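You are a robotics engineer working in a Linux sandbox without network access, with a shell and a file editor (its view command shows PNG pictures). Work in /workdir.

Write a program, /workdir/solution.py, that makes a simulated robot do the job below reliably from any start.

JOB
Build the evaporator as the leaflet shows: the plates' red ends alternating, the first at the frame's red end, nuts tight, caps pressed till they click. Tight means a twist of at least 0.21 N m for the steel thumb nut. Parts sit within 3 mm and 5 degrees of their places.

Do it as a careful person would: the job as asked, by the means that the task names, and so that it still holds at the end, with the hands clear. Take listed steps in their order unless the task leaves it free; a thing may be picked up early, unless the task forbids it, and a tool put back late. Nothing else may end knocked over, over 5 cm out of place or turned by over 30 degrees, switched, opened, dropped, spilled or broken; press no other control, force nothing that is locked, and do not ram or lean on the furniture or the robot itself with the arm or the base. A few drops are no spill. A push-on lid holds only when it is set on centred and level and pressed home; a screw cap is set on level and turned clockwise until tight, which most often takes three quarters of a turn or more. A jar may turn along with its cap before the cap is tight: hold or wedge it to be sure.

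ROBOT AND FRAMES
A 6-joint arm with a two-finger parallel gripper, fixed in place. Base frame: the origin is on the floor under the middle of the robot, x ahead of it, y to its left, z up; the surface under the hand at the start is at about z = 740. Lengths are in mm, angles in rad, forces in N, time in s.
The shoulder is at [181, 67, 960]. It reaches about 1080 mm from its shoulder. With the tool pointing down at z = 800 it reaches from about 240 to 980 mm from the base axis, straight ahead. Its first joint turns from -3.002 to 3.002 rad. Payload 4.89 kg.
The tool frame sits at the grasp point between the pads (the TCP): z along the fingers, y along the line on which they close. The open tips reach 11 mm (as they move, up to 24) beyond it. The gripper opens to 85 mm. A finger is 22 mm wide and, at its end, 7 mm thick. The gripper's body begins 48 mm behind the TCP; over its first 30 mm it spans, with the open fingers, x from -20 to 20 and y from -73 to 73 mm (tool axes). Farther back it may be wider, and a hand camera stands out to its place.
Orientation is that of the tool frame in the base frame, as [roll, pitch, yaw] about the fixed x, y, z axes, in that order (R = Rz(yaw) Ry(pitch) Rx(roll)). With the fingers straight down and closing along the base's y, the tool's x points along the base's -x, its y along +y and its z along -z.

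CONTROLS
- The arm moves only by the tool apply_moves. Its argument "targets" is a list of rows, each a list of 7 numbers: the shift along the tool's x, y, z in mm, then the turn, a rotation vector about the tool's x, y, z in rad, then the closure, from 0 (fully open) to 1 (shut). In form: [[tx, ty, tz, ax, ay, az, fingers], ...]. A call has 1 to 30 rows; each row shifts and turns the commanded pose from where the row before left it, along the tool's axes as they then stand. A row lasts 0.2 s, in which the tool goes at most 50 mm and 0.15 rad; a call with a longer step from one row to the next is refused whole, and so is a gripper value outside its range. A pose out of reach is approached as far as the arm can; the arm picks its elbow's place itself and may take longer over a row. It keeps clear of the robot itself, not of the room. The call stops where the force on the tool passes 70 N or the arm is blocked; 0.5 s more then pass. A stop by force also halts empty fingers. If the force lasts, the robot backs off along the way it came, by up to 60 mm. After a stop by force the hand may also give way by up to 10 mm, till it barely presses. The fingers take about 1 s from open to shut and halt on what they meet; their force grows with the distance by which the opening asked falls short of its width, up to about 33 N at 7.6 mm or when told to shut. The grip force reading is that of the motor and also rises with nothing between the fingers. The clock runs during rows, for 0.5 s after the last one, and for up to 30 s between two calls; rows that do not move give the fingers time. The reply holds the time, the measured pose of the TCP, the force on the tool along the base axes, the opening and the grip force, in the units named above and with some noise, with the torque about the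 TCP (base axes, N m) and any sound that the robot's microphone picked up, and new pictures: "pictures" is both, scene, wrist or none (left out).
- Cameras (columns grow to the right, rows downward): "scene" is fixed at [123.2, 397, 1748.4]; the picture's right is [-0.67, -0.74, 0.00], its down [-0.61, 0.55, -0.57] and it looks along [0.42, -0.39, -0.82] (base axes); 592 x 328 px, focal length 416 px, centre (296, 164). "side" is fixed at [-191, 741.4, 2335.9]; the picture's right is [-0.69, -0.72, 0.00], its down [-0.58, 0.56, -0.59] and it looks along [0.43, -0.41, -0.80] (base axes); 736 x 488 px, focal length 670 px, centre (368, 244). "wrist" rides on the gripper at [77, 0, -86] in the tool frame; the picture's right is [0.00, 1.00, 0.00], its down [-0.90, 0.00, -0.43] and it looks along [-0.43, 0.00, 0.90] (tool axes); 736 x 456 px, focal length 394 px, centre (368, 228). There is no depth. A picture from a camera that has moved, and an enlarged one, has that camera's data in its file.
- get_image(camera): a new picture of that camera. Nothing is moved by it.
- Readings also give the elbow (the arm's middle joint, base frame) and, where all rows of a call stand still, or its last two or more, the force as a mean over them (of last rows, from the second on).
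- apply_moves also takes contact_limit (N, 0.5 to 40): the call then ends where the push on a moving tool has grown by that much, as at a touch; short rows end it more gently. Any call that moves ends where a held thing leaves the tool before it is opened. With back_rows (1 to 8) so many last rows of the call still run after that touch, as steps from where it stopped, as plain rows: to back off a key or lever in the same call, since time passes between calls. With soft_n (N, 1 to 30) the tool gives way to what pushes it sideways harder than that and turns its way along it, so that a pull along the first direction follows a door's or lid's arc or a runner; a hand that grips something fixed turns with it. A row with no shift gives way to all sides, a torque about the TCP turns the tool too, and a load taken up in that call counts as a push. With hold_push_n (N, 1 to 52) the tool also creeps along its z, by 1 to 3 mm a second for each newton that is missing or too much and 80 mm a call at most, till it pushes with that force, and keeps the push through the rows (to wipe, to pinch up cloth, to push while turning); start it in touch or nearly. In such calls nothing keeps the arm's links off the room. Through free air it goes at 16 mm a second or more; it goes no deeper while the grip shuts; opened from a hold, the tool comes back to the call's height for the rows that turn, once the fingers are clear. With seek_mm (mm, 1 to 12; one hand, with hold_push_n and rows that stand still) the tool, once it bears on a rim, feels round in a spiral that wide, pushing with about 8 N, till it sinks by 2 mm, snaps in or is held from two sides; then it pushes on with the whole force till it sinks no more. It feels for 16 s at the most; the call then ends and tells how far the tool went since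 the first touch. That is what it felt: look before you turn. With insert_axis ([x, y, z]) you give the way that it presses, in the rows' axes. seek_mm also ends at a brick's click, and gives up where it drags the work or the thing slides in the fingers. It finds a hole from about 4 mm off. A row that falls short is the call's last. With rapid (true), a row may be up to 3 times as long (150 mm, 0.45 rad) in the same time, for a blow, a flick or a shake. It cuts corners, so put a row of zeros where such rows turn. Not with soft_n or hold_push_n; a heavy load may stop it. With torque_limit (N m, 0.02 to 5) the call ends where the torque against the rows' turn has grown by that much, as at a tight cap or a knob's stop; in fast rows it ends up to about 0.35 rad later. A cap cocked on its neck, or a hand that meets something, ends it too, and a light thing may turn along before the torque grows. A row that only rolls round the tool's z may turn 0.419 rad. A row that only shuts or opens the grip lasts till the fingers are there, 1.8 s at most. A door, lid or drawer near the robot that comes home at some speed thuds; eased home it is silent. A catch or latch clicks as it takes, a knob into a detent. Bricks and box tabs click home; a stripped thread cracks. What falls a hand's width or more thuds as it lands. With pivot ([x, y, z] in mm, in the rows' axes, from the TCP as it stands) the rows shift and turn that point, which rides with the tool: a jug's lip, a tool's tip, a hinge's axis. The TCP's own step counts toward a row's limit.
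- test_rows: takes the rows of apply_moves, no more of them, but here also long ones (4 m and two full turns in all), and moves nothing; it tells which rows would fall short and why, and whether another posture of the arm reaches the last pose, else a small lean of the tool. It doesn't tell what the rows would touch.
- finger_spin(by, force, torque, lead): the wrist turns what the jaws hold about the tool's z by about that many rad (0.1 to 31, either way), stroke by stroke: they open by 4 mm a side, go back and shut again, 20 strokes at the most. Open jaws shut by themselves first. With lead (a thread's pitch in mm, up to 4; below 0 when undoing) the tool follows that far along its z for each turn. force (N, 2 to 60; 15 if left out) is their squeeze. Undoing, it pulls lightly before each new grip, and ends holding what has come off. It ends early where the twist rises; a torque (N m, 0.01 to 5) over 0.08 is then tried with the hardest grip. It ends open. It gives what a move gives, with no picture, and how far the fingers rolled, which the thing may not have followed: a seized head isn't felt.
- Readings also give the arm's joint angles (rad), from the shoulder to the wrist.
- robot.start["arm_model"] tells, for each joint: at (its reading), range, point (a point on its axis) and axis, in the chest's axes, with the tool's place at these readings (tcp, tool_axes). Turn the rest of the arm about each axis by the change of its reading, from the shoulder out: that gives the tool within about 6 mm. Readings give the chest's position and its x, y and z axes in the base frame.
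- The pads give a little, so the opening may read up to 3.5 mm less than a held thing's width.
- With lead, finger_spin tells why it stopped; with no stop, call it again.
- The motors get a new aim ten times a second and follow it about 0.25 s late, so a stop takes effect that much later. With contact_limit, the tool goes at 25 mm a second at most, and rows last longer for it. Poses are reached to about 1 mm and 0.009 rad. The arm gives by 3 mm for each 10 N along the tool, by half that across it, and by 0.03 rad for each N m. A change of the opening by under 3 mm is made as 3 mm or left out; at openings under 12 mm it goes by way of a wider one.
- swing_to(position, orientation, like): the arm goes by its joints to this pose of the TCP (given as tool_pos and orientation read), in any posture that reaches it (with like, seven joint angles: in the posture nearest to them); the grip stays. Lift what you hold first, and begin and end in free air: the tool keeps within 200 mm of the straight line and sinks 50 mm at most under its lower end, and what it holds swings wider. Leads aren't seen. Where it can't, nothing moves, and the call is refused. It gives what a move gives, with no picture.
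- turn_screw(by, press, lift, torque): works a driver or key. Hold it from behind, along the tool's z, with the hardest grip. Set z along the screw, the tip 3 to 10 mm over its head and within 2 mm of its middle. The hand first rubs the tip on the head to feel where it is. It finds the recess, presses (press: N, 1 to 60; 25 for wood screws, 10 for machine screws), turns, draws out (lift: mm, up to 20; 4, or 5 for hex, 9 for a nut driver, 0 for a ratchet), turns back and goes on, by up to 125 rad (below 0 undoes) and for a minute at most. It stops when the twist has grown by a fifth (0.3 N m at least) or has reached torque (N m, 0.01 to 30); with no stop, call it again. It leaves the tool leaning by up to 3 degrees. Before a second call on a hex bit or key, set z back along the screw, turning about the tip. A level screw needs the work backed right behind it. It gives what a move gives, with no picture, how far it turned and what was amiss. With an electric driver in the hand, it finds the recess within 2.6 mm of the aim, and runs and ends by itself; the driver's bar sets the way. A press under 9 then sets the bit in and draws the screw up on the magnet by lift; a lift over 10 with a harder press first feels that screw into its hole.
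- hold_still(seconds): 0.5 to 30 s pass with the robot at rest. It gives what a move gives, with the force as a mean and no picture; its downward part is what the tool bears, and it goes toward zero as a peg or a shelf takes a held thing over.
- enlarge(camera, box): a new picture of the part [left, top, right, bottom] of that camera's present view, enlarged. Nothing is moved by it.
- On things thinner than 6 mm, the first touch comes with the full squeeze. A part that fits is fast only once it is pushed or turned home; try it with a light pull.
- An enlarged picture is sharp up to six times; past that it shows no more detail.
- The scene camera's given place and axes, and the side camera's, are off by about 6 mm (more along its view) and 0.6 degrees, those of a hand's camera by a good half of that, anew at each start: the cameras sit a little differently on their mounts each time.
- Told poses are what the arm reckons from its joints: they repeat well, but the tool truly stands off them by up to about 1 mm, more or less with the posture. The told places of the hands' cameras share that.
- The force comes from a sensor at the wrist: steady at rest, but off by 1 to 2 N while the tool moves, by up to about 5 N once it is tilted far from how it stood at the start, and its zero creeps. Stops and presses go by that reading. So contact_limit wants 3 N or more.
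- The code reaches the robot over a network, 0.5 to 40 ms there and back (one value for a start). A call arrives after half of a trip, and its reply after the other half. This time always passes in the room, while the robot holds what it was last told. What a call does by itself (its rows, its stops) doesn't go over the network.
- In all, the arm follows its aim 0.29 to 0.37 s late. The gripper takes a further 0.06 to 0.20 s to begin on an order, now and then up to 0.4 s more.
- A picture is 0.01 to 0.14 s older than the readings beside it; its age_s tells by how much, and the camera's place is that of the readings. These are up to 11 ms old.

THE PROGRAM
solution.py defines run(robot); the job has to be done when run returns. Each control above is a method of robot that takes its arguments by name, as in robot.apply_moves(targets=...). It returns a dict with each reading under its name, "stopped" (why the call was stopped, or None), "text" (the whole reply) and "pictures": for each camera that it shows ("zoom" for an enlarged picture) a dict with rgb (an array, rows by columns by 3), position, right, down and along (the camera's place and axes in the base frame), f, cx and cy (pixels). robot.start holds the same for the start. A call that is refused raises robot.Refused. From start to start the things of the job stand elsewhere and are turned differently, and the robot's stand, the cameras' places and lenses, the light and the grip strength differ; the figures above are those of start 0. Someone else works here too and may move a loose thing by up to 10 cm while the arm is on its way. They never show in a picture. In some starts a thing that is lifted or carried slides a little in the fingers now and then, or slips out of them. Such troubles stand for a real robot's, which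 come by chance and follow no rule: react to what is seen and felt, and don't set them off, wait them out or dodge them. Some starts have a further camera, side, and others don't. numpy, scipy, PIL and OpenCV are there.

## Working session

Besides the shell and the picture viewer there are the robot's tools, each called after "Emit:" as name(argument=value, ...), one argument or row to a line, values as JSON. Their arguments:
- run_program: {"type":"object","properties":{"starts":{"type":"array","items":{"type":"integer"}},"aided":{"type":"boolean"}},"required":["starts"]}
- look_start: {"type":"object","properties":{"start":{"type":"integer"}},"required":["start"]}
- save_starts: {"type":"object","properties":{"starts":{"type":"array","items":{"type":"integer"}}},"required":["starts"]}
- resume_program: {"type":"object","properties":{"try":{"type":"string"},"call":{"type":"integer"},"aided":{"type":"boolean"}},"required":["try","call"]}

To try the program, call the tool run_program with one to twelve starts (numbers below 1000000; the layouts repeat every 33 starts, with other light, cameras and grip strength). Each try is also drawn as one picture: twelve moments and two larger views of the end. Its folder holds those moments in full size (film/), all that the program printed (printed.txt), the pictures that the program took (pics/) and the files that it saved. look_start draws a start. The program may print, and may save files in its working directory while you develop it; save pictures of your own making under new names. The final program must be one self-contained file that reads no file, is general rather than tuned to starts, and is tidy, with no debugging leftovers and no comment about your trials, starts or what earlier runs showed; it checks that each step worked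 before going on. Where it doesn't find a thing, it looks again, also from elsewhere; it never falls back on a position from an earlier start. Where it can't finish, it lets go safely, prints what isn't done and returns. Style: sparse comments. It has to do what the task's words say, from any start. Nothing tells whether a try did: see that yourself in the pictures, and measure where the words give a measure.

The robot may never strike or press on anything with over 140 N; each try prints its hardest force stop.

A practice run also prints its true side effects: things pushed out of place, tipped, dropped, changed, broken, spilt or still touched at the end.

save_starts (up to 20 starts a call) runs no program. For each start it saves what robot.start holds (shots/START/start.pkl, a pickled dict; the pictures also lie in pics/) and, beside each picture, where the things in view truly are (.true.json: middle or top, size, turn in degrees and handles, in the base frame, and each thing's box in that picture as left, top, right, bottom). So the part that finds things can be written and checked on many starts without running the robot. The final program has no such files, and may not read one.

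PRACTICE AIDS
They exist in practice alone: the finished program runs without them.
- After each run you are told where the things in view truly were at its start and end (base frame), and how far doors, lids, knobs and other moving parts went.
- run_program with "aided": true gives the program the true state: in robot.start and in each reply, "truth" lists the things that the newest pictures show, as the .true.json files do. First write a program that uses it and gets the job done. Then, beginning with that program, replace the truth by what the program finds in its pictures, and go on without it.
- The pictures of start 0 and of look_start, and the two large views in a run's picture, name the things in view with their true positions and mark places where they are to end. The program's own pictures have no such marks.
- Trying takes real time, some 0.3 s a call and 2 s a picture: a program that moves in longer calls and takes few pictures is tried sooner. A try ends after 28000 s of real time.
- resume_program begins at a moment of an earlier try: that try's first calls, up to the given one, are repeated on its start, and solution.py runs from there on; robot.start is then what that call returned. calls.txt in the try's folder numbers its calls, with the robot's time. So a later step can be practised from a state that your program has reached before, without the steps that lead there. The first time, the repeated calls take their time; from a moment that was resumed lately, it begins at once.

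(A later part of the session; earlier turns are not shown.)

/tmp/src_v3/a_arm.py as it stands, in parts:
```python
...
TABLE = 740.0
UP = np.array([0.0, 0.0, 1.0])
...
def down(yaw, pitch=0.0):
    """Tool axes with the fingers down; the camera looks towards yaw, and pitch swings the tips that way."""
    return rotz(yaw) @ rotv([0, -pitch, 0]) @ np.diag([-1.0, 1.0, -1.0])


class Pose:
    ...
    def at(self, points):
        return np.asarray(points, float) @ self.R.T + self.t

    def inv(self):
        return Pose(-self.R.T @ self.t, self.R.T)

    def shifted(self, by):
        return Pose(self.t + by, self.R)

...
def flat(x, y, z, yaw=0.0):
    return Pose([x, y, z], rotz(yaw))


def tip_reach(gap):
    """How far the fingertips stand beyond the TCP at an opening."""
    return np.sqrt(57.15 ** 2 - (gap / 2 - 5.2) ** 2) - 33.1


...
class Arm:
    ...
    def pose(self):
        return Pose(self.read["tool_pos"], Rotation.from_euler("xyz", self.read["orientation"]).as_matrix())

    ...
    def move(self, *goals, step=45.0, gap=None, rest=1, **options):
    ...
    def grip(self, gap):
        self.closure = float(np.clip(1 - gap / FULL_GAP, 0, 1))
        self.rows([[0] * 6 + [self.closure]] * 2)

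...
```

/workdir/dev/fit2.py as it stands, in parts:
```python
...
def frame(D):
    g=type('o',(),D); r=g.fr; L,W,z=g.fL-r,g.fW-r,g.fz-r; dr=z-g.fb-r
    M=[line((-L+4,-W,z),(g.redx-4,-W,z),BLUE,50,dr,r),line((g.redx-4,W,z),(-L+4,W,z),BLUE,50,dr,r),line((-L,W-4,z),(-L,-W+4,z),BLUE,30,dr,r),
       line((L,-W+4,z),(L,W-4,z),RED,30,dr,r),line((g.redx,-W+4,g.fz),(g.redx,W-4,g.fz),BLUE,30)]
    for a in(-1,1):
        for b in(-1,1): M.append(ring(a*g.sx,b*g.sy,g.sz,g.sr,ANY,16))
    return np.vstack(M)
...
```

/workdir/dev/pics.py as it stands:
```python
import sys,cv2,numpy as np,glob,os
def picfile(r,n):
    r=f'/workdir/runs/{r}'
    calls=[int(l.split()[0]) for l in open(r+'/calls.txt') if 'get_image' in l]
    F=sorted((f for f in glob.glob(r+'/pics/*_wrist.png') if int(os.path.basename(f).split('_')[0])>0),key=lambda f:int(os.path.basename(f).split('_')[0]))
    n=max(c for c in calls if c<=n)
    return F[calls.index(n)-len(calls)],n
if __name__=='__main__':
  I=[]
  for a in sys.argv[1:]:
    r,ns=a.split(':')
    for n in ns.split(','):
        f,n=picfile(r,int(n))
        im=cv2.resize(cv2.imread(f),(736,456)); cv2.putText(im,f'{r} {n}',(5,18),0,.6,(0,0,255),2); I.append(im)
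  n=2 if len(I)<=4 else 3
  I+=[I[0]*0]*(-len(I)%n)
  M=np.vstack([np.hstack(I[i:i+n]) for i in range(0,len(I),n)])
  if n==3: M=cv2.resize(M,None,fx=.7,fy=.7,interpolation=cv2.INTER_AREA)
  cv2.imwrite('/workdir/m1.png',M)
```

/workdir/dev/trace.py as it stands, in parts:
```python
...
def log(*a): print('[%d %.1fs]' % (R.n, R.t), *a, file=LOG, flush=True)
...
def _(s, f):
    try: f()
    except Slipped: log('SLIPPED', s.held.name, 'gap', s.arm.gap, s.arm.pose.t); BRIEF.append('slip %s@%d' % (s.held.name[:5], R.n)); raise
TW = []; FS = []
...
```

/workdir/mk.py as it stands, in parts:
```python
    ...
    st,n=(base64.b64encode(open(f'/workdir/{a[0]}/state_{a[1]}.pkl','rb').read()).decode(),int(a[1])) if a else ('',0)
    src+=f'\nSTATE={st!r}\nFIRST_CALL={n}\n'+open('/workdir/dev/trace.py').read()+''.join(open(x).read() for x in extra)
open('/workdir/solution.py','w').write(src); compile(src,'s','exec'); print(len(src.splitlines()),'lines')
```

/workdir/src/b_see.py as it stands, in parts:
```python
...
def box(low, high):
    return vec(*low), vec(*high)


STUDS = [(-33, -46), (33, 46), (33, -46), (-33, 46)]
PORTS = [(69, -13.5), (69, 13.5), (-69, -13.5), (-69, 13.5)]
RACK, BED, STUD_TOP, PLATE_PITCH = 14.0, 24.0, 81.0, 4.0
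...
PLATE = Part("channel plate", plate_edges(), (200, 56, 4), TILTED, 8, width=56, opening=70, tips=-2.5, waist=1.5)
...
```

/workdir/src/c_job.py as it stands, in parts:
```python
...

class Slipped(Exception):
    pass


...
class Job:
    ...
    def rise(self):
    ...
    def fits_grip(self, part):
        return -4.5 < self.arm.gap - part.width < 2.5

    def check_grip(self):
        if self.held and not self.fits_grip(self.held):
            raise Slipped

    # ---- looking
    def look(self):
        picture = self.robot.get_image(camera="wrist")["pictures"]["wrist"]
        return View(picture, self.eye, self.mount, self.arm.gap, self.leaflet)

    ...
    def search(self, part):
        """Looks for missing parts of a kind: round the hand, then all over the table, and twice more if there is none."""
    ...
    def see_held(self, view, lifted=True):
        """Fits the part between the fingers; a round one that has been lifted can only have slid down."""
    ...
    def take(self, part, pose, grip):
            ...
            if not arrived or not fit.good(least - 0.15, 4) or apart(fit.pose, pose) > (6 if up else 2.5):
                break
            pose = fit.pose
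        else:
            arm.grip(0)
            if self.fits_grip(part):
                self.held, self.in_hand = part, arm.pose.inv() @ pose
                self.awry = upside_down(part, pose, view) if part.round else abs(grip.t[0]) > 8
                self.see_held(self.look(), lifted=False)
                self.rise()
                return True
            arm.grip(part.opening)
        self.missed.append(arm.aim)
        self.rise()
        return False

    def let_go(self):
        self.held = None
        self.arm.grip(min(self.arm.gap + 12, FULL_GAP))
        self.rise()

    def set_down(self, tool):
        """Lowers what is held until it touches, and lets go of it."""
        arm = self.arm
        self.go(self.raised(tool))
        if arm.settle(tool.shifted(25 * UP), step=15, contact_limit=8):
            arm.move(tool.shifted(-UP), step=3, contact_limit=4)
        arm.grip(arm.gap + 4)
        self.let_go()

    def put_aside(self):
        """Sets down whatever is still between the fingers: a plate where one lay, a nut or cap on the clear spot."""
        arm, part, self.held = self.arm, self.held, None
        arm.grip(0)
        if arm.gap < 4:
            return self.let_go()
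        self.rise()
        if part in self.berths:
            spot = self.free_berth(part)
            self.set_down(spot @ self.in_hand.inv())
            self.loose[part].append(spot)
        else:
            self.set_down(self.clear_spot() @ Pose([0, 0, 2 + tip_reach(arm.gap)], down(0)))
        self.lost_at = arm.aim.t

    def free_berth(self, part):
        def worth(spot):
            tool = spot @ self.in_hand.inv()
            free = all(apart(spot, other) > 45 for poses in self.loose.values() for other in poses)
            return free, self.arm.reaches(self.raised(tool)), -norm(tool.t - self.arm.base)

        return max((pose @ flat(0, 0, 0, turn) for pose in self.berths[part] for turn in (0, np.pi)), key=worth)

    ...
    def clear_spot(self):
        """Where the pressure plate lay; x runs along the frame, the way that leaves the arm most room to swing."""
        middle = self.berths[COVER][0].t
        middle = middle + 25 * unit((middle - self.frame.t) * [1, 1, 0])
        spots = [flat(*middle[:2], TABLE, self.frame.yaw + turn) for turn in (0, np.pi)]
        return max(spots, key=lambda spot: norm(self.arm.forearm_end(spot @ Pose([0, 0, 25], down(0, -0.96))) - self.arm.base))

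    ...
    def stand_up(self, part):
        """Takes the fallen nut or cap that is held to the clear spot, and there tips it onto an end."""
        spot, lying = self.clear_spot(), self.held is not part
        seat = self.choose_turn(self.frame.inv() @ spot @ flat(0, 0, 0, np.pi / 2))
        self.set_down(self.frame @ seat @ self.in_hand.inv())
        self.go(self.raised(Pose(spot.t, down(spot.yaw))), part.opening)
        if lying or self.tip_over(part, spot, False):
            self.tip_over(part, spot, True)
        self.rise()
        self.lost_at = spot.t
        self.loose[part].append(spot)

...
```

View /workdir/m1.png

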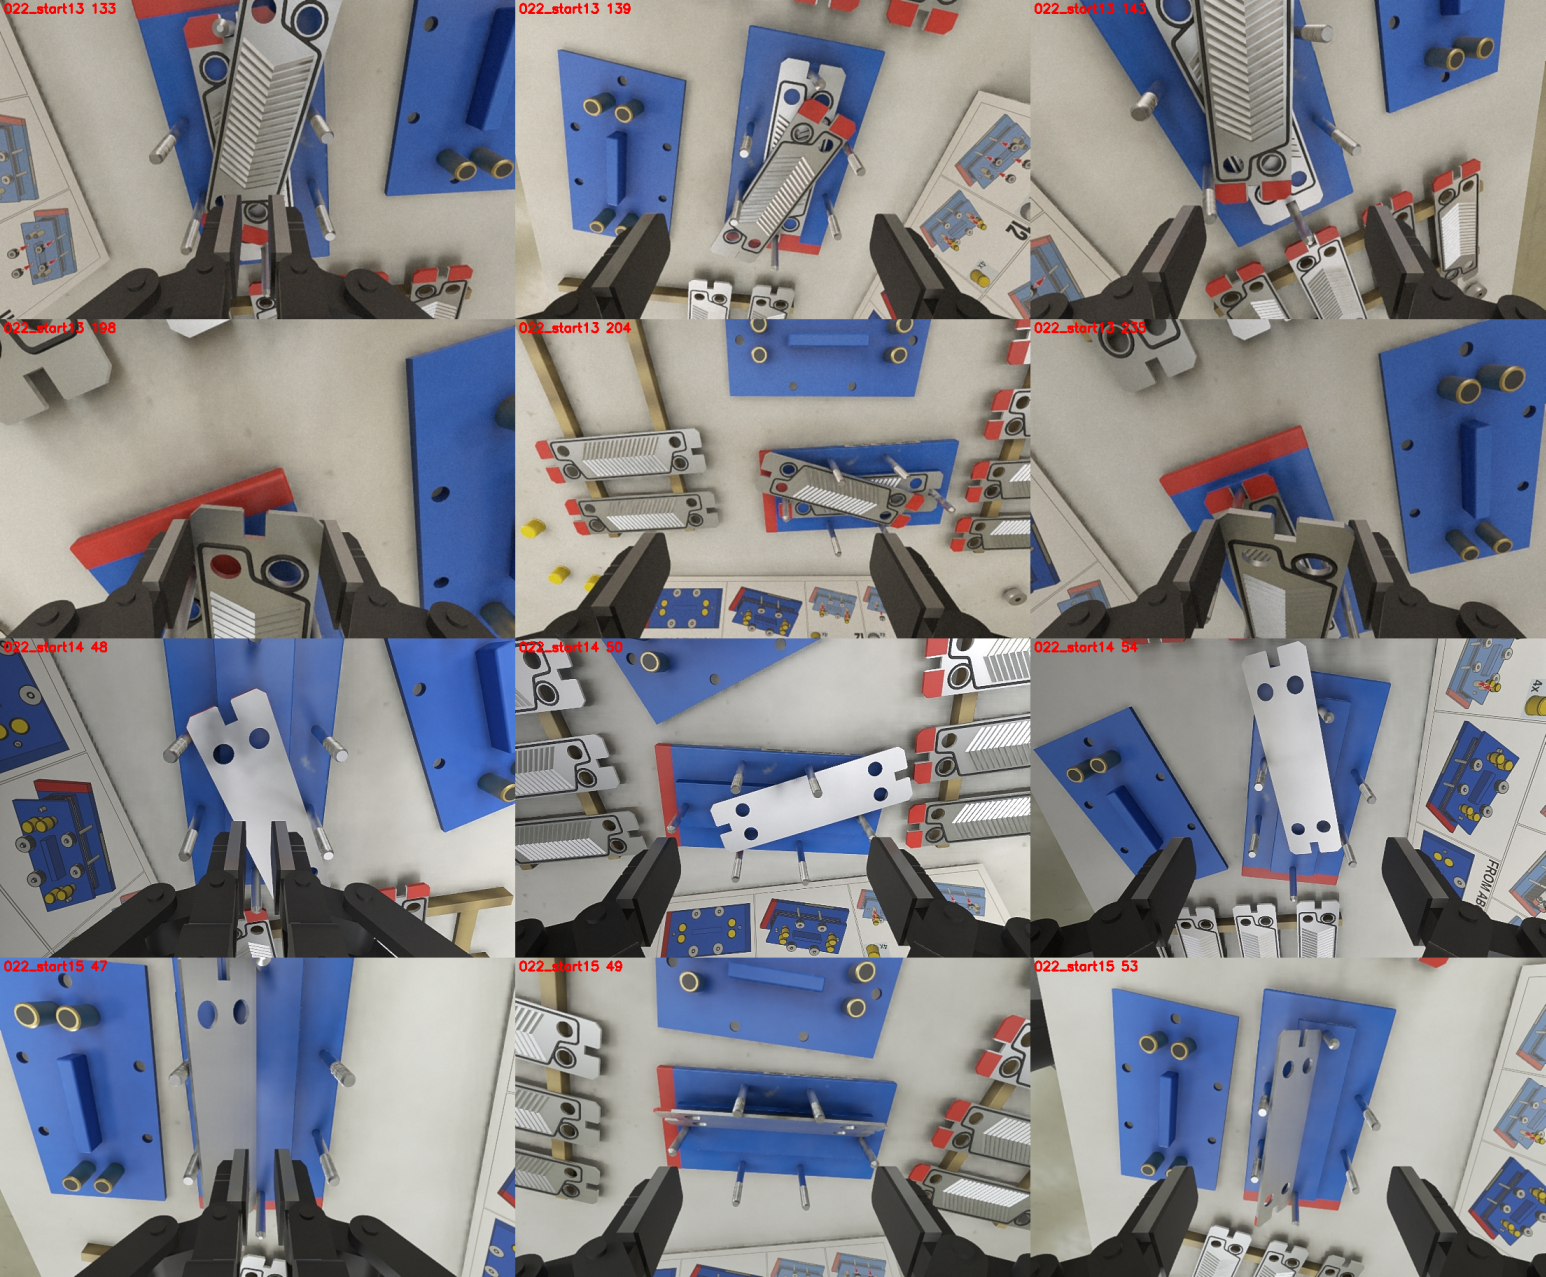

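```bash
cd /workdir && grep -v "frame True\|SEARCHED\|contact_limit" runs/022_start10/log.txt | grep -A4 "DROPPED\|ASIDE at" | grep "DROP\|take\|held" | cut -c1-150 | head -50; grep -B5 "ASIDE" runs/022_start10/log.txt | grep "held\|take" | cut -c1-150; python dev/pics.py 022_start10:55,71,204,226,312,331,379,401,489 022_start13:152,176,233
```

```text
[42 55.9s] DROPPED row 5 of 10 [ 520.6 -451.7  869.1]
[55 76.5s]  take channel plate [ 452.2 -463.7  750.6] y-135.3 tilt6.2
[65 90.8s]    held True share 0.96 n 125 firm 18 z 750.1 moved [0.45, -0.6, -0.29] [ 0.  -0.1  0. ] gap 56.0
[66 92.8s]  take -> True share 0.96 n 125 firm 18 z 750.1 gap 56.0 lean 0.15 roll 1.27
[75 111.2s]  take channel plate [ 239.2 -493.3  754.5] y44.6 tilt0.0
[86 126.3s]    held True share 0.97 n 139 firm 44 z 753.6 moved [-0.43, -0.36, -0.12] [-0.2  0.2 -0.2] gap 56.0
[87 128.1s]  take -> True share 0.97 n 139 firm 44 z 753.6 gap 56.0 lean 0.01 roll 0.89
[89 133.6s]    held True share 0.97 n 139 firm 44 z 852.9 moved [-0.01, 0.06, 0.01] [ 0.1 -0.1 -0. ] gap 56.0
[113 165.4s] DROPPED row 7 of 25 [ 624.2 -243.1  868.2]
[119 172.5s]  take channel plate [ 626.  -228.   758.3] y172.4 tilt6.7
[131 185.6s]    held True share 0.97 n 147 firm 46 z 756.4 moved [-0.42, -0.17, -0.26] [-0.2 -0.1  0. ] gap 56.0
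[132 187.6s]  take -> True share 0.97 n 147 firm 46 z 756.4 gap 56.0 lean 0.11 roll -0.48
[134 191.7s]    held True share 0.98 n 148 firm 46 z 851.0 moved [0.02, -0.04, 0.19] [-0.1  0.1  0. ] gap 56.0
[154 218.7s] DROPPED row 4 of 9 [ 526.  -467.4  869.6]
[167 239.2s]  take channel plate [ 456.6 -497.1  756.9] y-138.0 tilt1.5
[177 252.3s]    held True share 0.96 n 122 firm 28 z 756.1 moved [0.36, 0.16, -0.1] [-0.1 -0.1 -0.1] gap 56.0
[178 254.1s]  take -> True share 0.96 n 122 firm 28 z 756.1 gap 56.0 lean 0.03 roll 1.31
[198 284.4s] DROPPED row 9 of 24 [ 656.  -301.7  868.7]
[204 291.4s]  take channel plate [ 662.5 -294.8  750. ] y144.7 tilt20.4
[217 305.5s]    held True share 0.98 n 129 firm 49 z 749.2 moved [0.33, -0.17, -0.46] [ 0.5 -0.1  0.1] gap 56.3
[218 307.5s]  take -> True share 0.98 n 129 firm 49 z 749.2 gap 56.3 lean 0.26 roll -0.15
[219 307.5s]    held True share 0.98 n 128 firm 49 z 860.1 moved [-0.01, -0.01, -0.07] [-0.  -0.1  0. ] gap 56.3
[230 327.6s]  take channel plate [ 239.2 -493.3  754.5] y44.6 tilt0.0
[241 338.5s]    held True share 0.96 n 138 firm 44 z 753.4 moved [-0.45, 0.01, -0.13] [ 0.2  0.1 -0. ] gap 56.0
[242 340.3s]  take -> True share 0.96 n 138 firm 44 z 753.4 gap 56.0 lean 0.01 roll 0.89
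[244 343.0s]    held True share 0.99 n 145 firm 47 z 851.7 moved [0.0, -0.03, 0.13] [ 0.5 -0.2 -0. ] gap 56.0
[263 368.0s] DROPPED row 2 of 8 [ 497.5 -511.9  869.4]
[269 376.6s]  take channel plate [ 435.1 -546.5  755.9] y-123.4 tilt0.0
[278 388.6s]    held True share 0.97 n 128 firm 30 z 754.6 moved [0.23, 0.52, 0.07] [ 0.2 -0.1 -0.2] gap 56.0
[279 390.5s]  take -> True share 0.97 n 128 firm 30 z 754.6 gap 56.0 lean 0.06 roll 0.97
[281 392.4s]    held True share 0.96 n 127 firm 29 z 851.1 moved [0.03, 0.01, 0.14] [ 0.   0.1 -0. ] gap 56.0
[306 427.1s] DROPPED row 10 of 24 [ 684.6 -336.6  869.5]
[312 434.2s]  take channel plate [ 694.9 -324.7  756.1] y145.6 tilt2.4
[325 448.2s]    held True share 0.99 n 103 firm 13 z 754.9 moved [0.24, -0.4, -0.3] [-0.2 -0.2  0.1] gap 56.3
[326 450.2s]  take -> True share 0.99 n 103 firm 13 z 754.9 gap 56.3 lean 0.11 roll -0.02
[327 450.2s]    held True share 0.97 n 101 firm 13 z 854.5 moved [-0.3, -0.02, -0.11] [-0.1 -0.1 -0. ] gap 56.3
[335 466.4s]  take channel plate [ 239.2 -493.3  754.5] y-135.4 tilt0.0
[344 479.4s]    held True share 0.97 n 123 firm 29 z 753.3 moved [0.47, -0.1, 0.01] [ 0.2 -0.1 -0.1] gap 56.0
[345 481.2s]  take -> True share 0.97 n 123 firm 29 z 753.3 gap 56.0 lean 0.01 roll 0.89
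[347 486.7s]    held True share 0.98 n 125 firm 31 z 851.2 moved [0.07, -0.06, 0.06] [-0.1  0.1  0. ] gap 56.0
[366 514.9s] DROPPED row 6 of 8 [ 600.5 -440.8  869.6]
[379 535.2s]  take channel plate [ 581.5 -460.9  803.4] y-134.3 tilt8.7
[395 555.0s]    held True share 0.95 n 101 firm 22 z 802.4 moved [0.48, 0.67, 0.1] [ 0.2 -0.2 -0.6] gap 56.0
[405 572.4s]  take channel plate [ 239.2 -493.3  754.5] y-135.4 tilt0.0
[421 588.5s]    held True share 0.98 n 120 firm 28 z 753.3 moved [0.47, -0.27, -0.07] [ 0.1 -0.1  0. ] gap 56.0
[422 590.2s]  take -> True share 0.98 n 120 firm 28 z 753.3 gap 56.0 lean 0.01 roll 0.88
[424 593.1s]    held True share 0.98 n 121 firm 29 z 852.0 moved [-0.01, -0.02, 0.15] [ 0.3  0.2 -0. ] gap 56.0
[443 620.4s] DROPPED row 3 of 24 [ 788.3 -308.9  868.9]
[449 627.9s]  take channel plate [ 802.3 -299.8  754.3] y-156.4 tilt0.0
[459 638.5s]    held True share 0.96 n 142 firm 44 z 753.0 moved [-0.11, 0.16, -0.12] [ 0.3 -0.  -0.3] gap 56.0
[31 37.2s]  take channel plate [ 239.2 -493.3  754.5] y-135.4 tilt0.0
[40 52.0s]    held True share 0.97 n 124 firm 29 z 753.5 moved [0.73, 0.31, -0.5] [-0.1 -0.1 -0.1] gap 56.0
[41 53.7s]  take -> True share 0.97 n 124 firm 29 z 753.5 gap 56.0 lean 0.01 roll 0.88
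[55 76.5s]  take channel plate [ 452.2 -463.7  750.6] y-135.3 tilt6.2
[65 90.8s]    held True share 0.96 n 125 firm 18 z 750.1 moved [0.45, -0.6, -0.29] [ 0.  -0.1  0. ] gap 56.0
[66 92.8s]  take -> True share 0.96 n 125 firm 18 z 750.1 gap 56.0 lean 0.15 roll 1.27
[67 92.8s]    held True share 0.97 n 126 firm 19 z 862.6 moved [0.02, 0.0, 0.02] [-0.  0.  0.] gap 56.0
[96 144.5s]  take channel plate [ 640.4 -126.2  754.2] y-124.7 tilt0.0
[111 161.2s]    held True share 0.98 n 141 firm 46 z 753.4 moved [-0.35, -0.18, 0.0] [-0.1  0.1  0. ] gap 56.0
[112 163.0s]  take -> True share 0.98 n 141 firm 46 z 753.4 gap 56.0 lean 0.01 roll -1.42
[142 203.4s]  take channel plate [ 299.  -550.   754.2] y-136.3 tilt0.0
[152 214.9s]    held True share 0.96 n 119 firm 27 z 753.3 moved [0.83, -0.31, 0.03] [ 0.2 -0.  -0.1] gap 56.0
[153 216.7s]  take -> True share 0.96 n 119 firm 27 z 753.3 gap 56.0 lean 0.00 roll 0.99
[196 279.7s]    held True share 0.95 n 137 firm 43 z 753.7 moved [-0.79, 0.03, -0.25] [ 0.1  0.1 -0.2] gap 56.0
[197 281.5s]  take -> True share 0.95 n 137 firm 43 z 753.7 gap 56.0 lean 0.01 roll -1.42
[204 291.4s]  take channel plate [ 662.5 -294.8  750. ] y144.7 tilt20.4
[217 305.5s]    held True share 0.98 n 129 firm 49 z 749.2 moved [0.33, -0.17, -0.46] [ 0.5 -0.1  0.1] gap 56.3
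[218 307.5s]  take -> True share 0.98 n 129 firm 49 z 749.2 gap 56.3 lean 0.26 roll -0.15
[219 307.5s]    held True share 0.98 n 128 firm 49 z 860.1 moved [-0.01, -0.01, -0.07] [-0.  -0.1  0. ] gap 56.3
[250 352.4s]  take channel plate [ 357.9 -608.7  754.5] y-135.3 tilt0.0
[261 364.6s]    held True share 0.97 n 124 firm 29 z 753.4 moved [0.79, 0.33, -0.3] [-0.1 -0.1 -0.3] gap 56.0
[262 366.4s]  take -> True share 0.97 n 124 firm 29 z 753.4 gap 56.0 lean 0.00 roll 1.05
[304 422.3s]    held True share 0.96 n 135 firm 43 z 753.5 moved [-0.33, 0.4, -0.04] [ 0.4 -0.1 -0.2] gap 56.0
[305 424.1s]  take -> True share 0.96 n 135 firm 43 z 753.5 gap 56.0 lean 0.00 roll -1.44
[312 434.2s]  take channel plate [ 694.9 -324.7  756.1] y145.6 tilt2.4
[325 448.2s]    held True share 0.99 n 103 firm 13 z 754.9 moved [0.24, -0.4, -0.3] [-0.2 -0.2  0.1] gap 56.3
[326 450.2s]  take -> True share 0.99 n 103 firm 13 z 754.9 gap 56.3 lean 0.11 roll -0.02
[327 450.2s]    held True share 0.97 n 101 firm 13 z 854.5 moved [-0.3, -0.02, -0.11] [-0.1 -0.1 -0. ] gap 56.3
[355 497.6s]  take channel plate [ 417.7 -666.   754.6] y-136.3 tilt0.0
[364 510.9s]    held True share 0.98 n 122 firm 29 z 753.7 moved [0.77, -0.01, -0.1] [-0.1 -0.1 -0.1] gap 56.0
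[365 512.6s]  take -> True share 0.98 n 122 firm 29 z 753.7 gap 56.0 lean 0.00 roll 1.12
[379 535.2s]  take channel plate [ 581.5 -460.9  803.4] y-134.3 tilt8.7
[395 555.0s]    held True share 0.95 n 101 firm 22 z 802.4 moved [0.48, 0.67, 0.1] [ 0.2 -0.2 -0.6] gap 56.0
[396 556.5s]  take -> True share 0.95 n 101 firm 22 z 802.4 gap 56.0 lean 0.16 roll 1.51
[397 556.5s]    held True share 0.91 n 96 firm 21 z 867.0 moved [-0.04, 0.02, 0.03] [-0.2  0.1  0. ] gap 56.0
[441 617.0s]    held True share 0.97 n 139 firm 44 z 753.3 moved [-0.5, -0.39, -0.36] [-0.3  0.1  0. ] gap 56.0
[442 618.7s]  take -> True share 0.97 n 139 firm 44 z 753.3 gap 56.0 lean 0.01 roll -1.45
[481 666.5s]    held True share 1.00 n 104 firm 23 z 740.0 moved [-0.56, -0.07, 0.13] [ 0.1  0.  -0.2] gap 11.9
[482 668.5s]  take -> True share 1.00 n 104 firm 23 z 740.0 gap 11.9 lean 0.00 roll 1.48
```

View /workdir/m1.png

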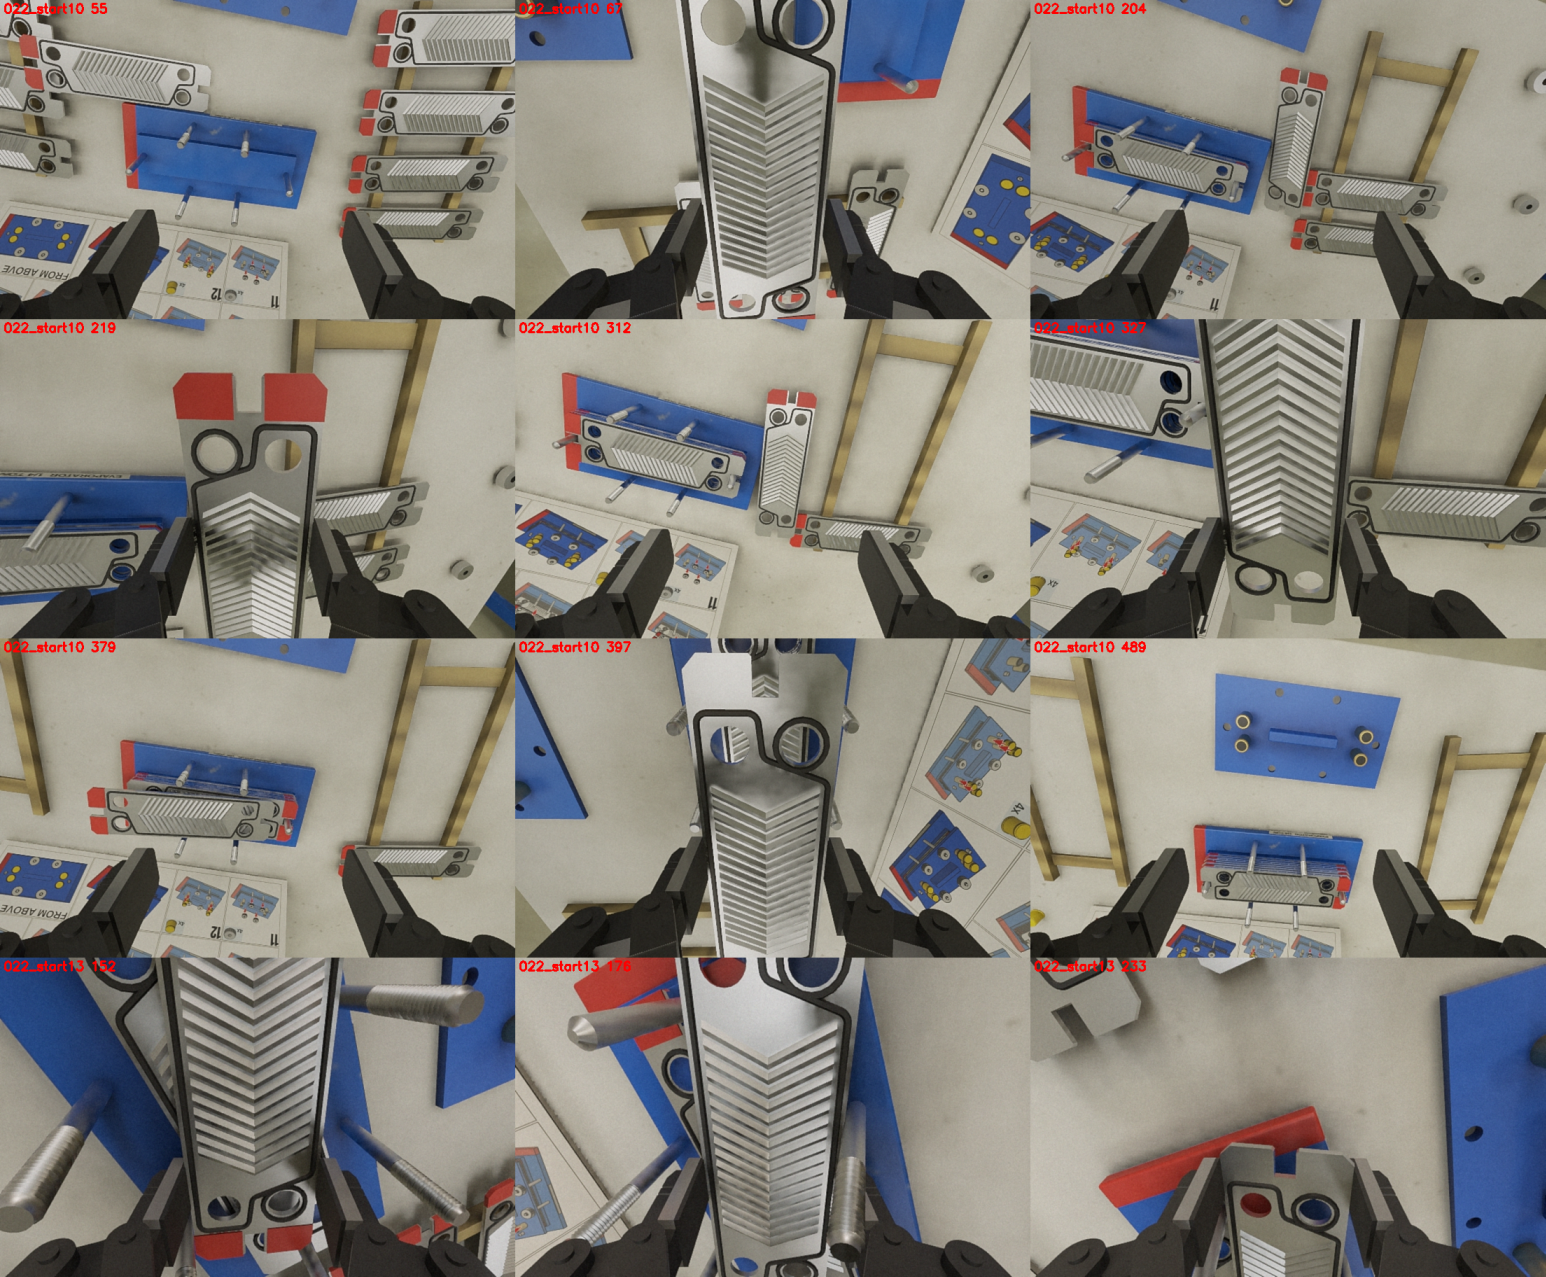

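```bash
cd /workdir && cat > dev/drops.py <<'E'
import re,sys,glob,numpy as np
for r in sorted(glob.glob('/workdir/runs/%s*'%sys.argv[1])):
    L=open(r+'/log.txt').read()
    m=re.search(r'frame \[ *([-\d.]+) +([-\d.]+).*?\] y([-\d.]+)',L); f=np.array([float(m[1]),float(m[2])]); a=np.radians(float(m[3]))
    R=np.array([[np.cos(a),np.sin(a)],[-np.sin(a),np.cos(a)]])
    print(r[-11:],[(int(m[1]),*(R@(np.array([float(m[2]),float(m[3])])-f)).round().astype(int).tolist()) for m in re.finditer(r'\[(\d+) [^\n]*(?:DROPPED row \d+ of \d+|SLIPPED [a-z ]+ gap (?!0\.0 X)[\d.]+) \[ *([-\d.]+) +([-\d.]+)',L) if len(sys.argv)>2 or 'DROP' in m[0]])
E
python dev/drops.py 022; python dev/drops.py 021 s; python dev/drops.py 016 s; grep -h "held" runs/021_start27/log.txt | awk '{print}' | grep -v "moved \[-\?0\.[0-9]*, -\?0\.[0-9]*, -\?0\.[0-9]*\]" | cut -c1-140 | head -20
```

```text
022_start10 [(42, 63, -50), (113, -159, -119), (154, 71, -35), (198, -139, -56), (263, 123, -25), (306, -133, -11), (366, 0, 0), (443, -225, 45), (483, -1, -134)]
022_start13 [(45, 66, -51), (128, 14, -4)]
022_start14 [(43, 1, 0)]
022_start15 [(42, 0, 1)]
021_start23 []
021_start27 [(223, 18, -166)]
/021_start5 []
/021_start6 [(214, 40, 21)]
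/021_start7 []
/021_start8 []
/016_start1 [(225, 30, -166)]
016_start11 []
016_start12 []
016_start16 [(126, -250, -24), (142, -250, -24), (248, 21, -168)]
/016_start2 []
/016_start3 [(64, -245, -181), (233, 1, -134)]
/016_start4 []
/016_start9 []
[71 101.2s]    held True share 1.00 n 127 firm 43 z 854.3 moved [0.25, 0.01, 1.29] [ 0.2  3.9 -0.1] gap 55.9
[113 158.7s]    held True share 0.99 n 140 firm 32 z 846.3 moved [0.11, -0.07, -4.2] [-0.3 -0.1 -0.1] gap 55.9
[223 311.3s]    ! {} [289.6, -401.8, 881.8] F [0.2, 0.2, -0.2] gap 0.0 stopped in row 6: the held thing left the tool; the commande {}
[251 351.6s]    ! {'hold_push_n': 8, 'seek_mm': 4} [427.5, -497.8, 829.1] F [0.3, -1.0, -1.8] gap 11.8 stopped in row 2: it sank and bears a
```

```bash
cd /workdir && python - <<'E'
def sub(f,a,b):
    s=open(f).read(); assert s.count(a)==1,(f,a,s.count(a)); open(f,'w').write(s.replace(a,b))
B='src/b_see.py'; C='src/c_job.py'
sub(B,"PORTS = [(69,","PINS = [(-91, 0), (91, 0)]\nPORTS = [(69,")
sub(C,"class Slipped(Exception):","class Slipped(Failed):")
sub(C,'''        if self.held and not self.fits_grip(self.held):
            raise Slipped
''','''        if "left the tool" in str(self.arm.read["stopped"]) or self.held and not self.fits_grip(self.held):
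            raise Slipped("a part slipped out of the fingers")
''')
sub(C,'''                self.see_held(self.look(), lifted=False)
''','''                self.see_held(self.look(), lifted=False)
                if part is PLATE:
                    self.ease_off()
''')
sub(C,'''    def let_go(self):''','''    def ease_off(self):
        """Shifts and turns the plate just gripped away from studs and pins that it would rub on as it rises."""
        plate = self.arm.aim @ self.in_hand
        posts = self.frame.at([(x, y, plate.t[2] - TABLE) for x, y in STUDS + PINS])

        def gaps(pose):
            return (np.abs(pose.inv().at(posts)) - PLATE.box[1])[:, :2].max(1)

        beside = gaps(plate) > 1
        if np.any(gaps(plate)[beside] < 8):
            eased = (plate @ flat(0, y, 0, turn) for y in (0, -3, 3) for turn in (0, -0.06, 0.06))
            self.arm.move(max(eased, key=lambda pose: gaps(pose)[beside].min()).shifted(2 * UP) @ self.in_hand.inv())

    def let_go(self):''')
sub(C,'''        if arm.gap < 4:
            return self.let_go()
        self.rise()
        if part in self.berths:
            spot = self.free_berth(part)
            self.set_down(spot @ self.in_hand.inv())
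            self.loose[part].append(spot)
        else:
            self.set_down(self.clear_spot() @ Pose([0, 0, 2 + tip_reach(arm.gap)], down(0)))
        self.lost_at = arm.aim.t
''','''        with suppress(Slipped):
            if arm.gap > 4 and part in self.berths:
                self.rise()
                self.loose[part].append(spot := self.free_berth(part))
                self.set_down(spot @ self.in_hand.inv())
            elif arm.gap > 4:
                self.rise()
                self.set_down(self.clear_spot() @ Pose([0, 0, 2 + tip_reach(arm.gap)], down(0)))
        self.let_go()
        self.lost_at = arm.aim.t
''')
sub(C,'''        arm.grip(arm.gap + 4)
        self.let_go()
''','''        arm.grip(arm.gap + 4)
''')
sub(C,'''        self.set_down(self.frame @ seat @ self.in_hand.inv())
''','''        self.set_down(self.frame @ seat @ self.in_hand.inv())
        self.let_go()
''')
sub(C,'''        """Lowers what is held until it touches, and lets go of it."""''','''        """Lowers what is held until it touches, and eases the grip."""''')
sub(C,'''            raise Slipped
        sure''','''            raise Slipped("the part has shifted in the fingers")
        sure''')
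sub('dev/trace.py',"log('SLIPPED', s.held.name, 'gap', s.arm.gap, s.arm.pose.t); BRIEF.append('slip %s@%d' % (s.held.name[:5], R.n))","nm = s.held.name if s.held else 'none'; log('SLIPPED', nm, 'gap', s.arm.gap, s.arm.pose.t); BRIEF.append('slip %s@%d' % (nm[:5], R.n))")
E
python mk.py
```

```text
1474 lines
```

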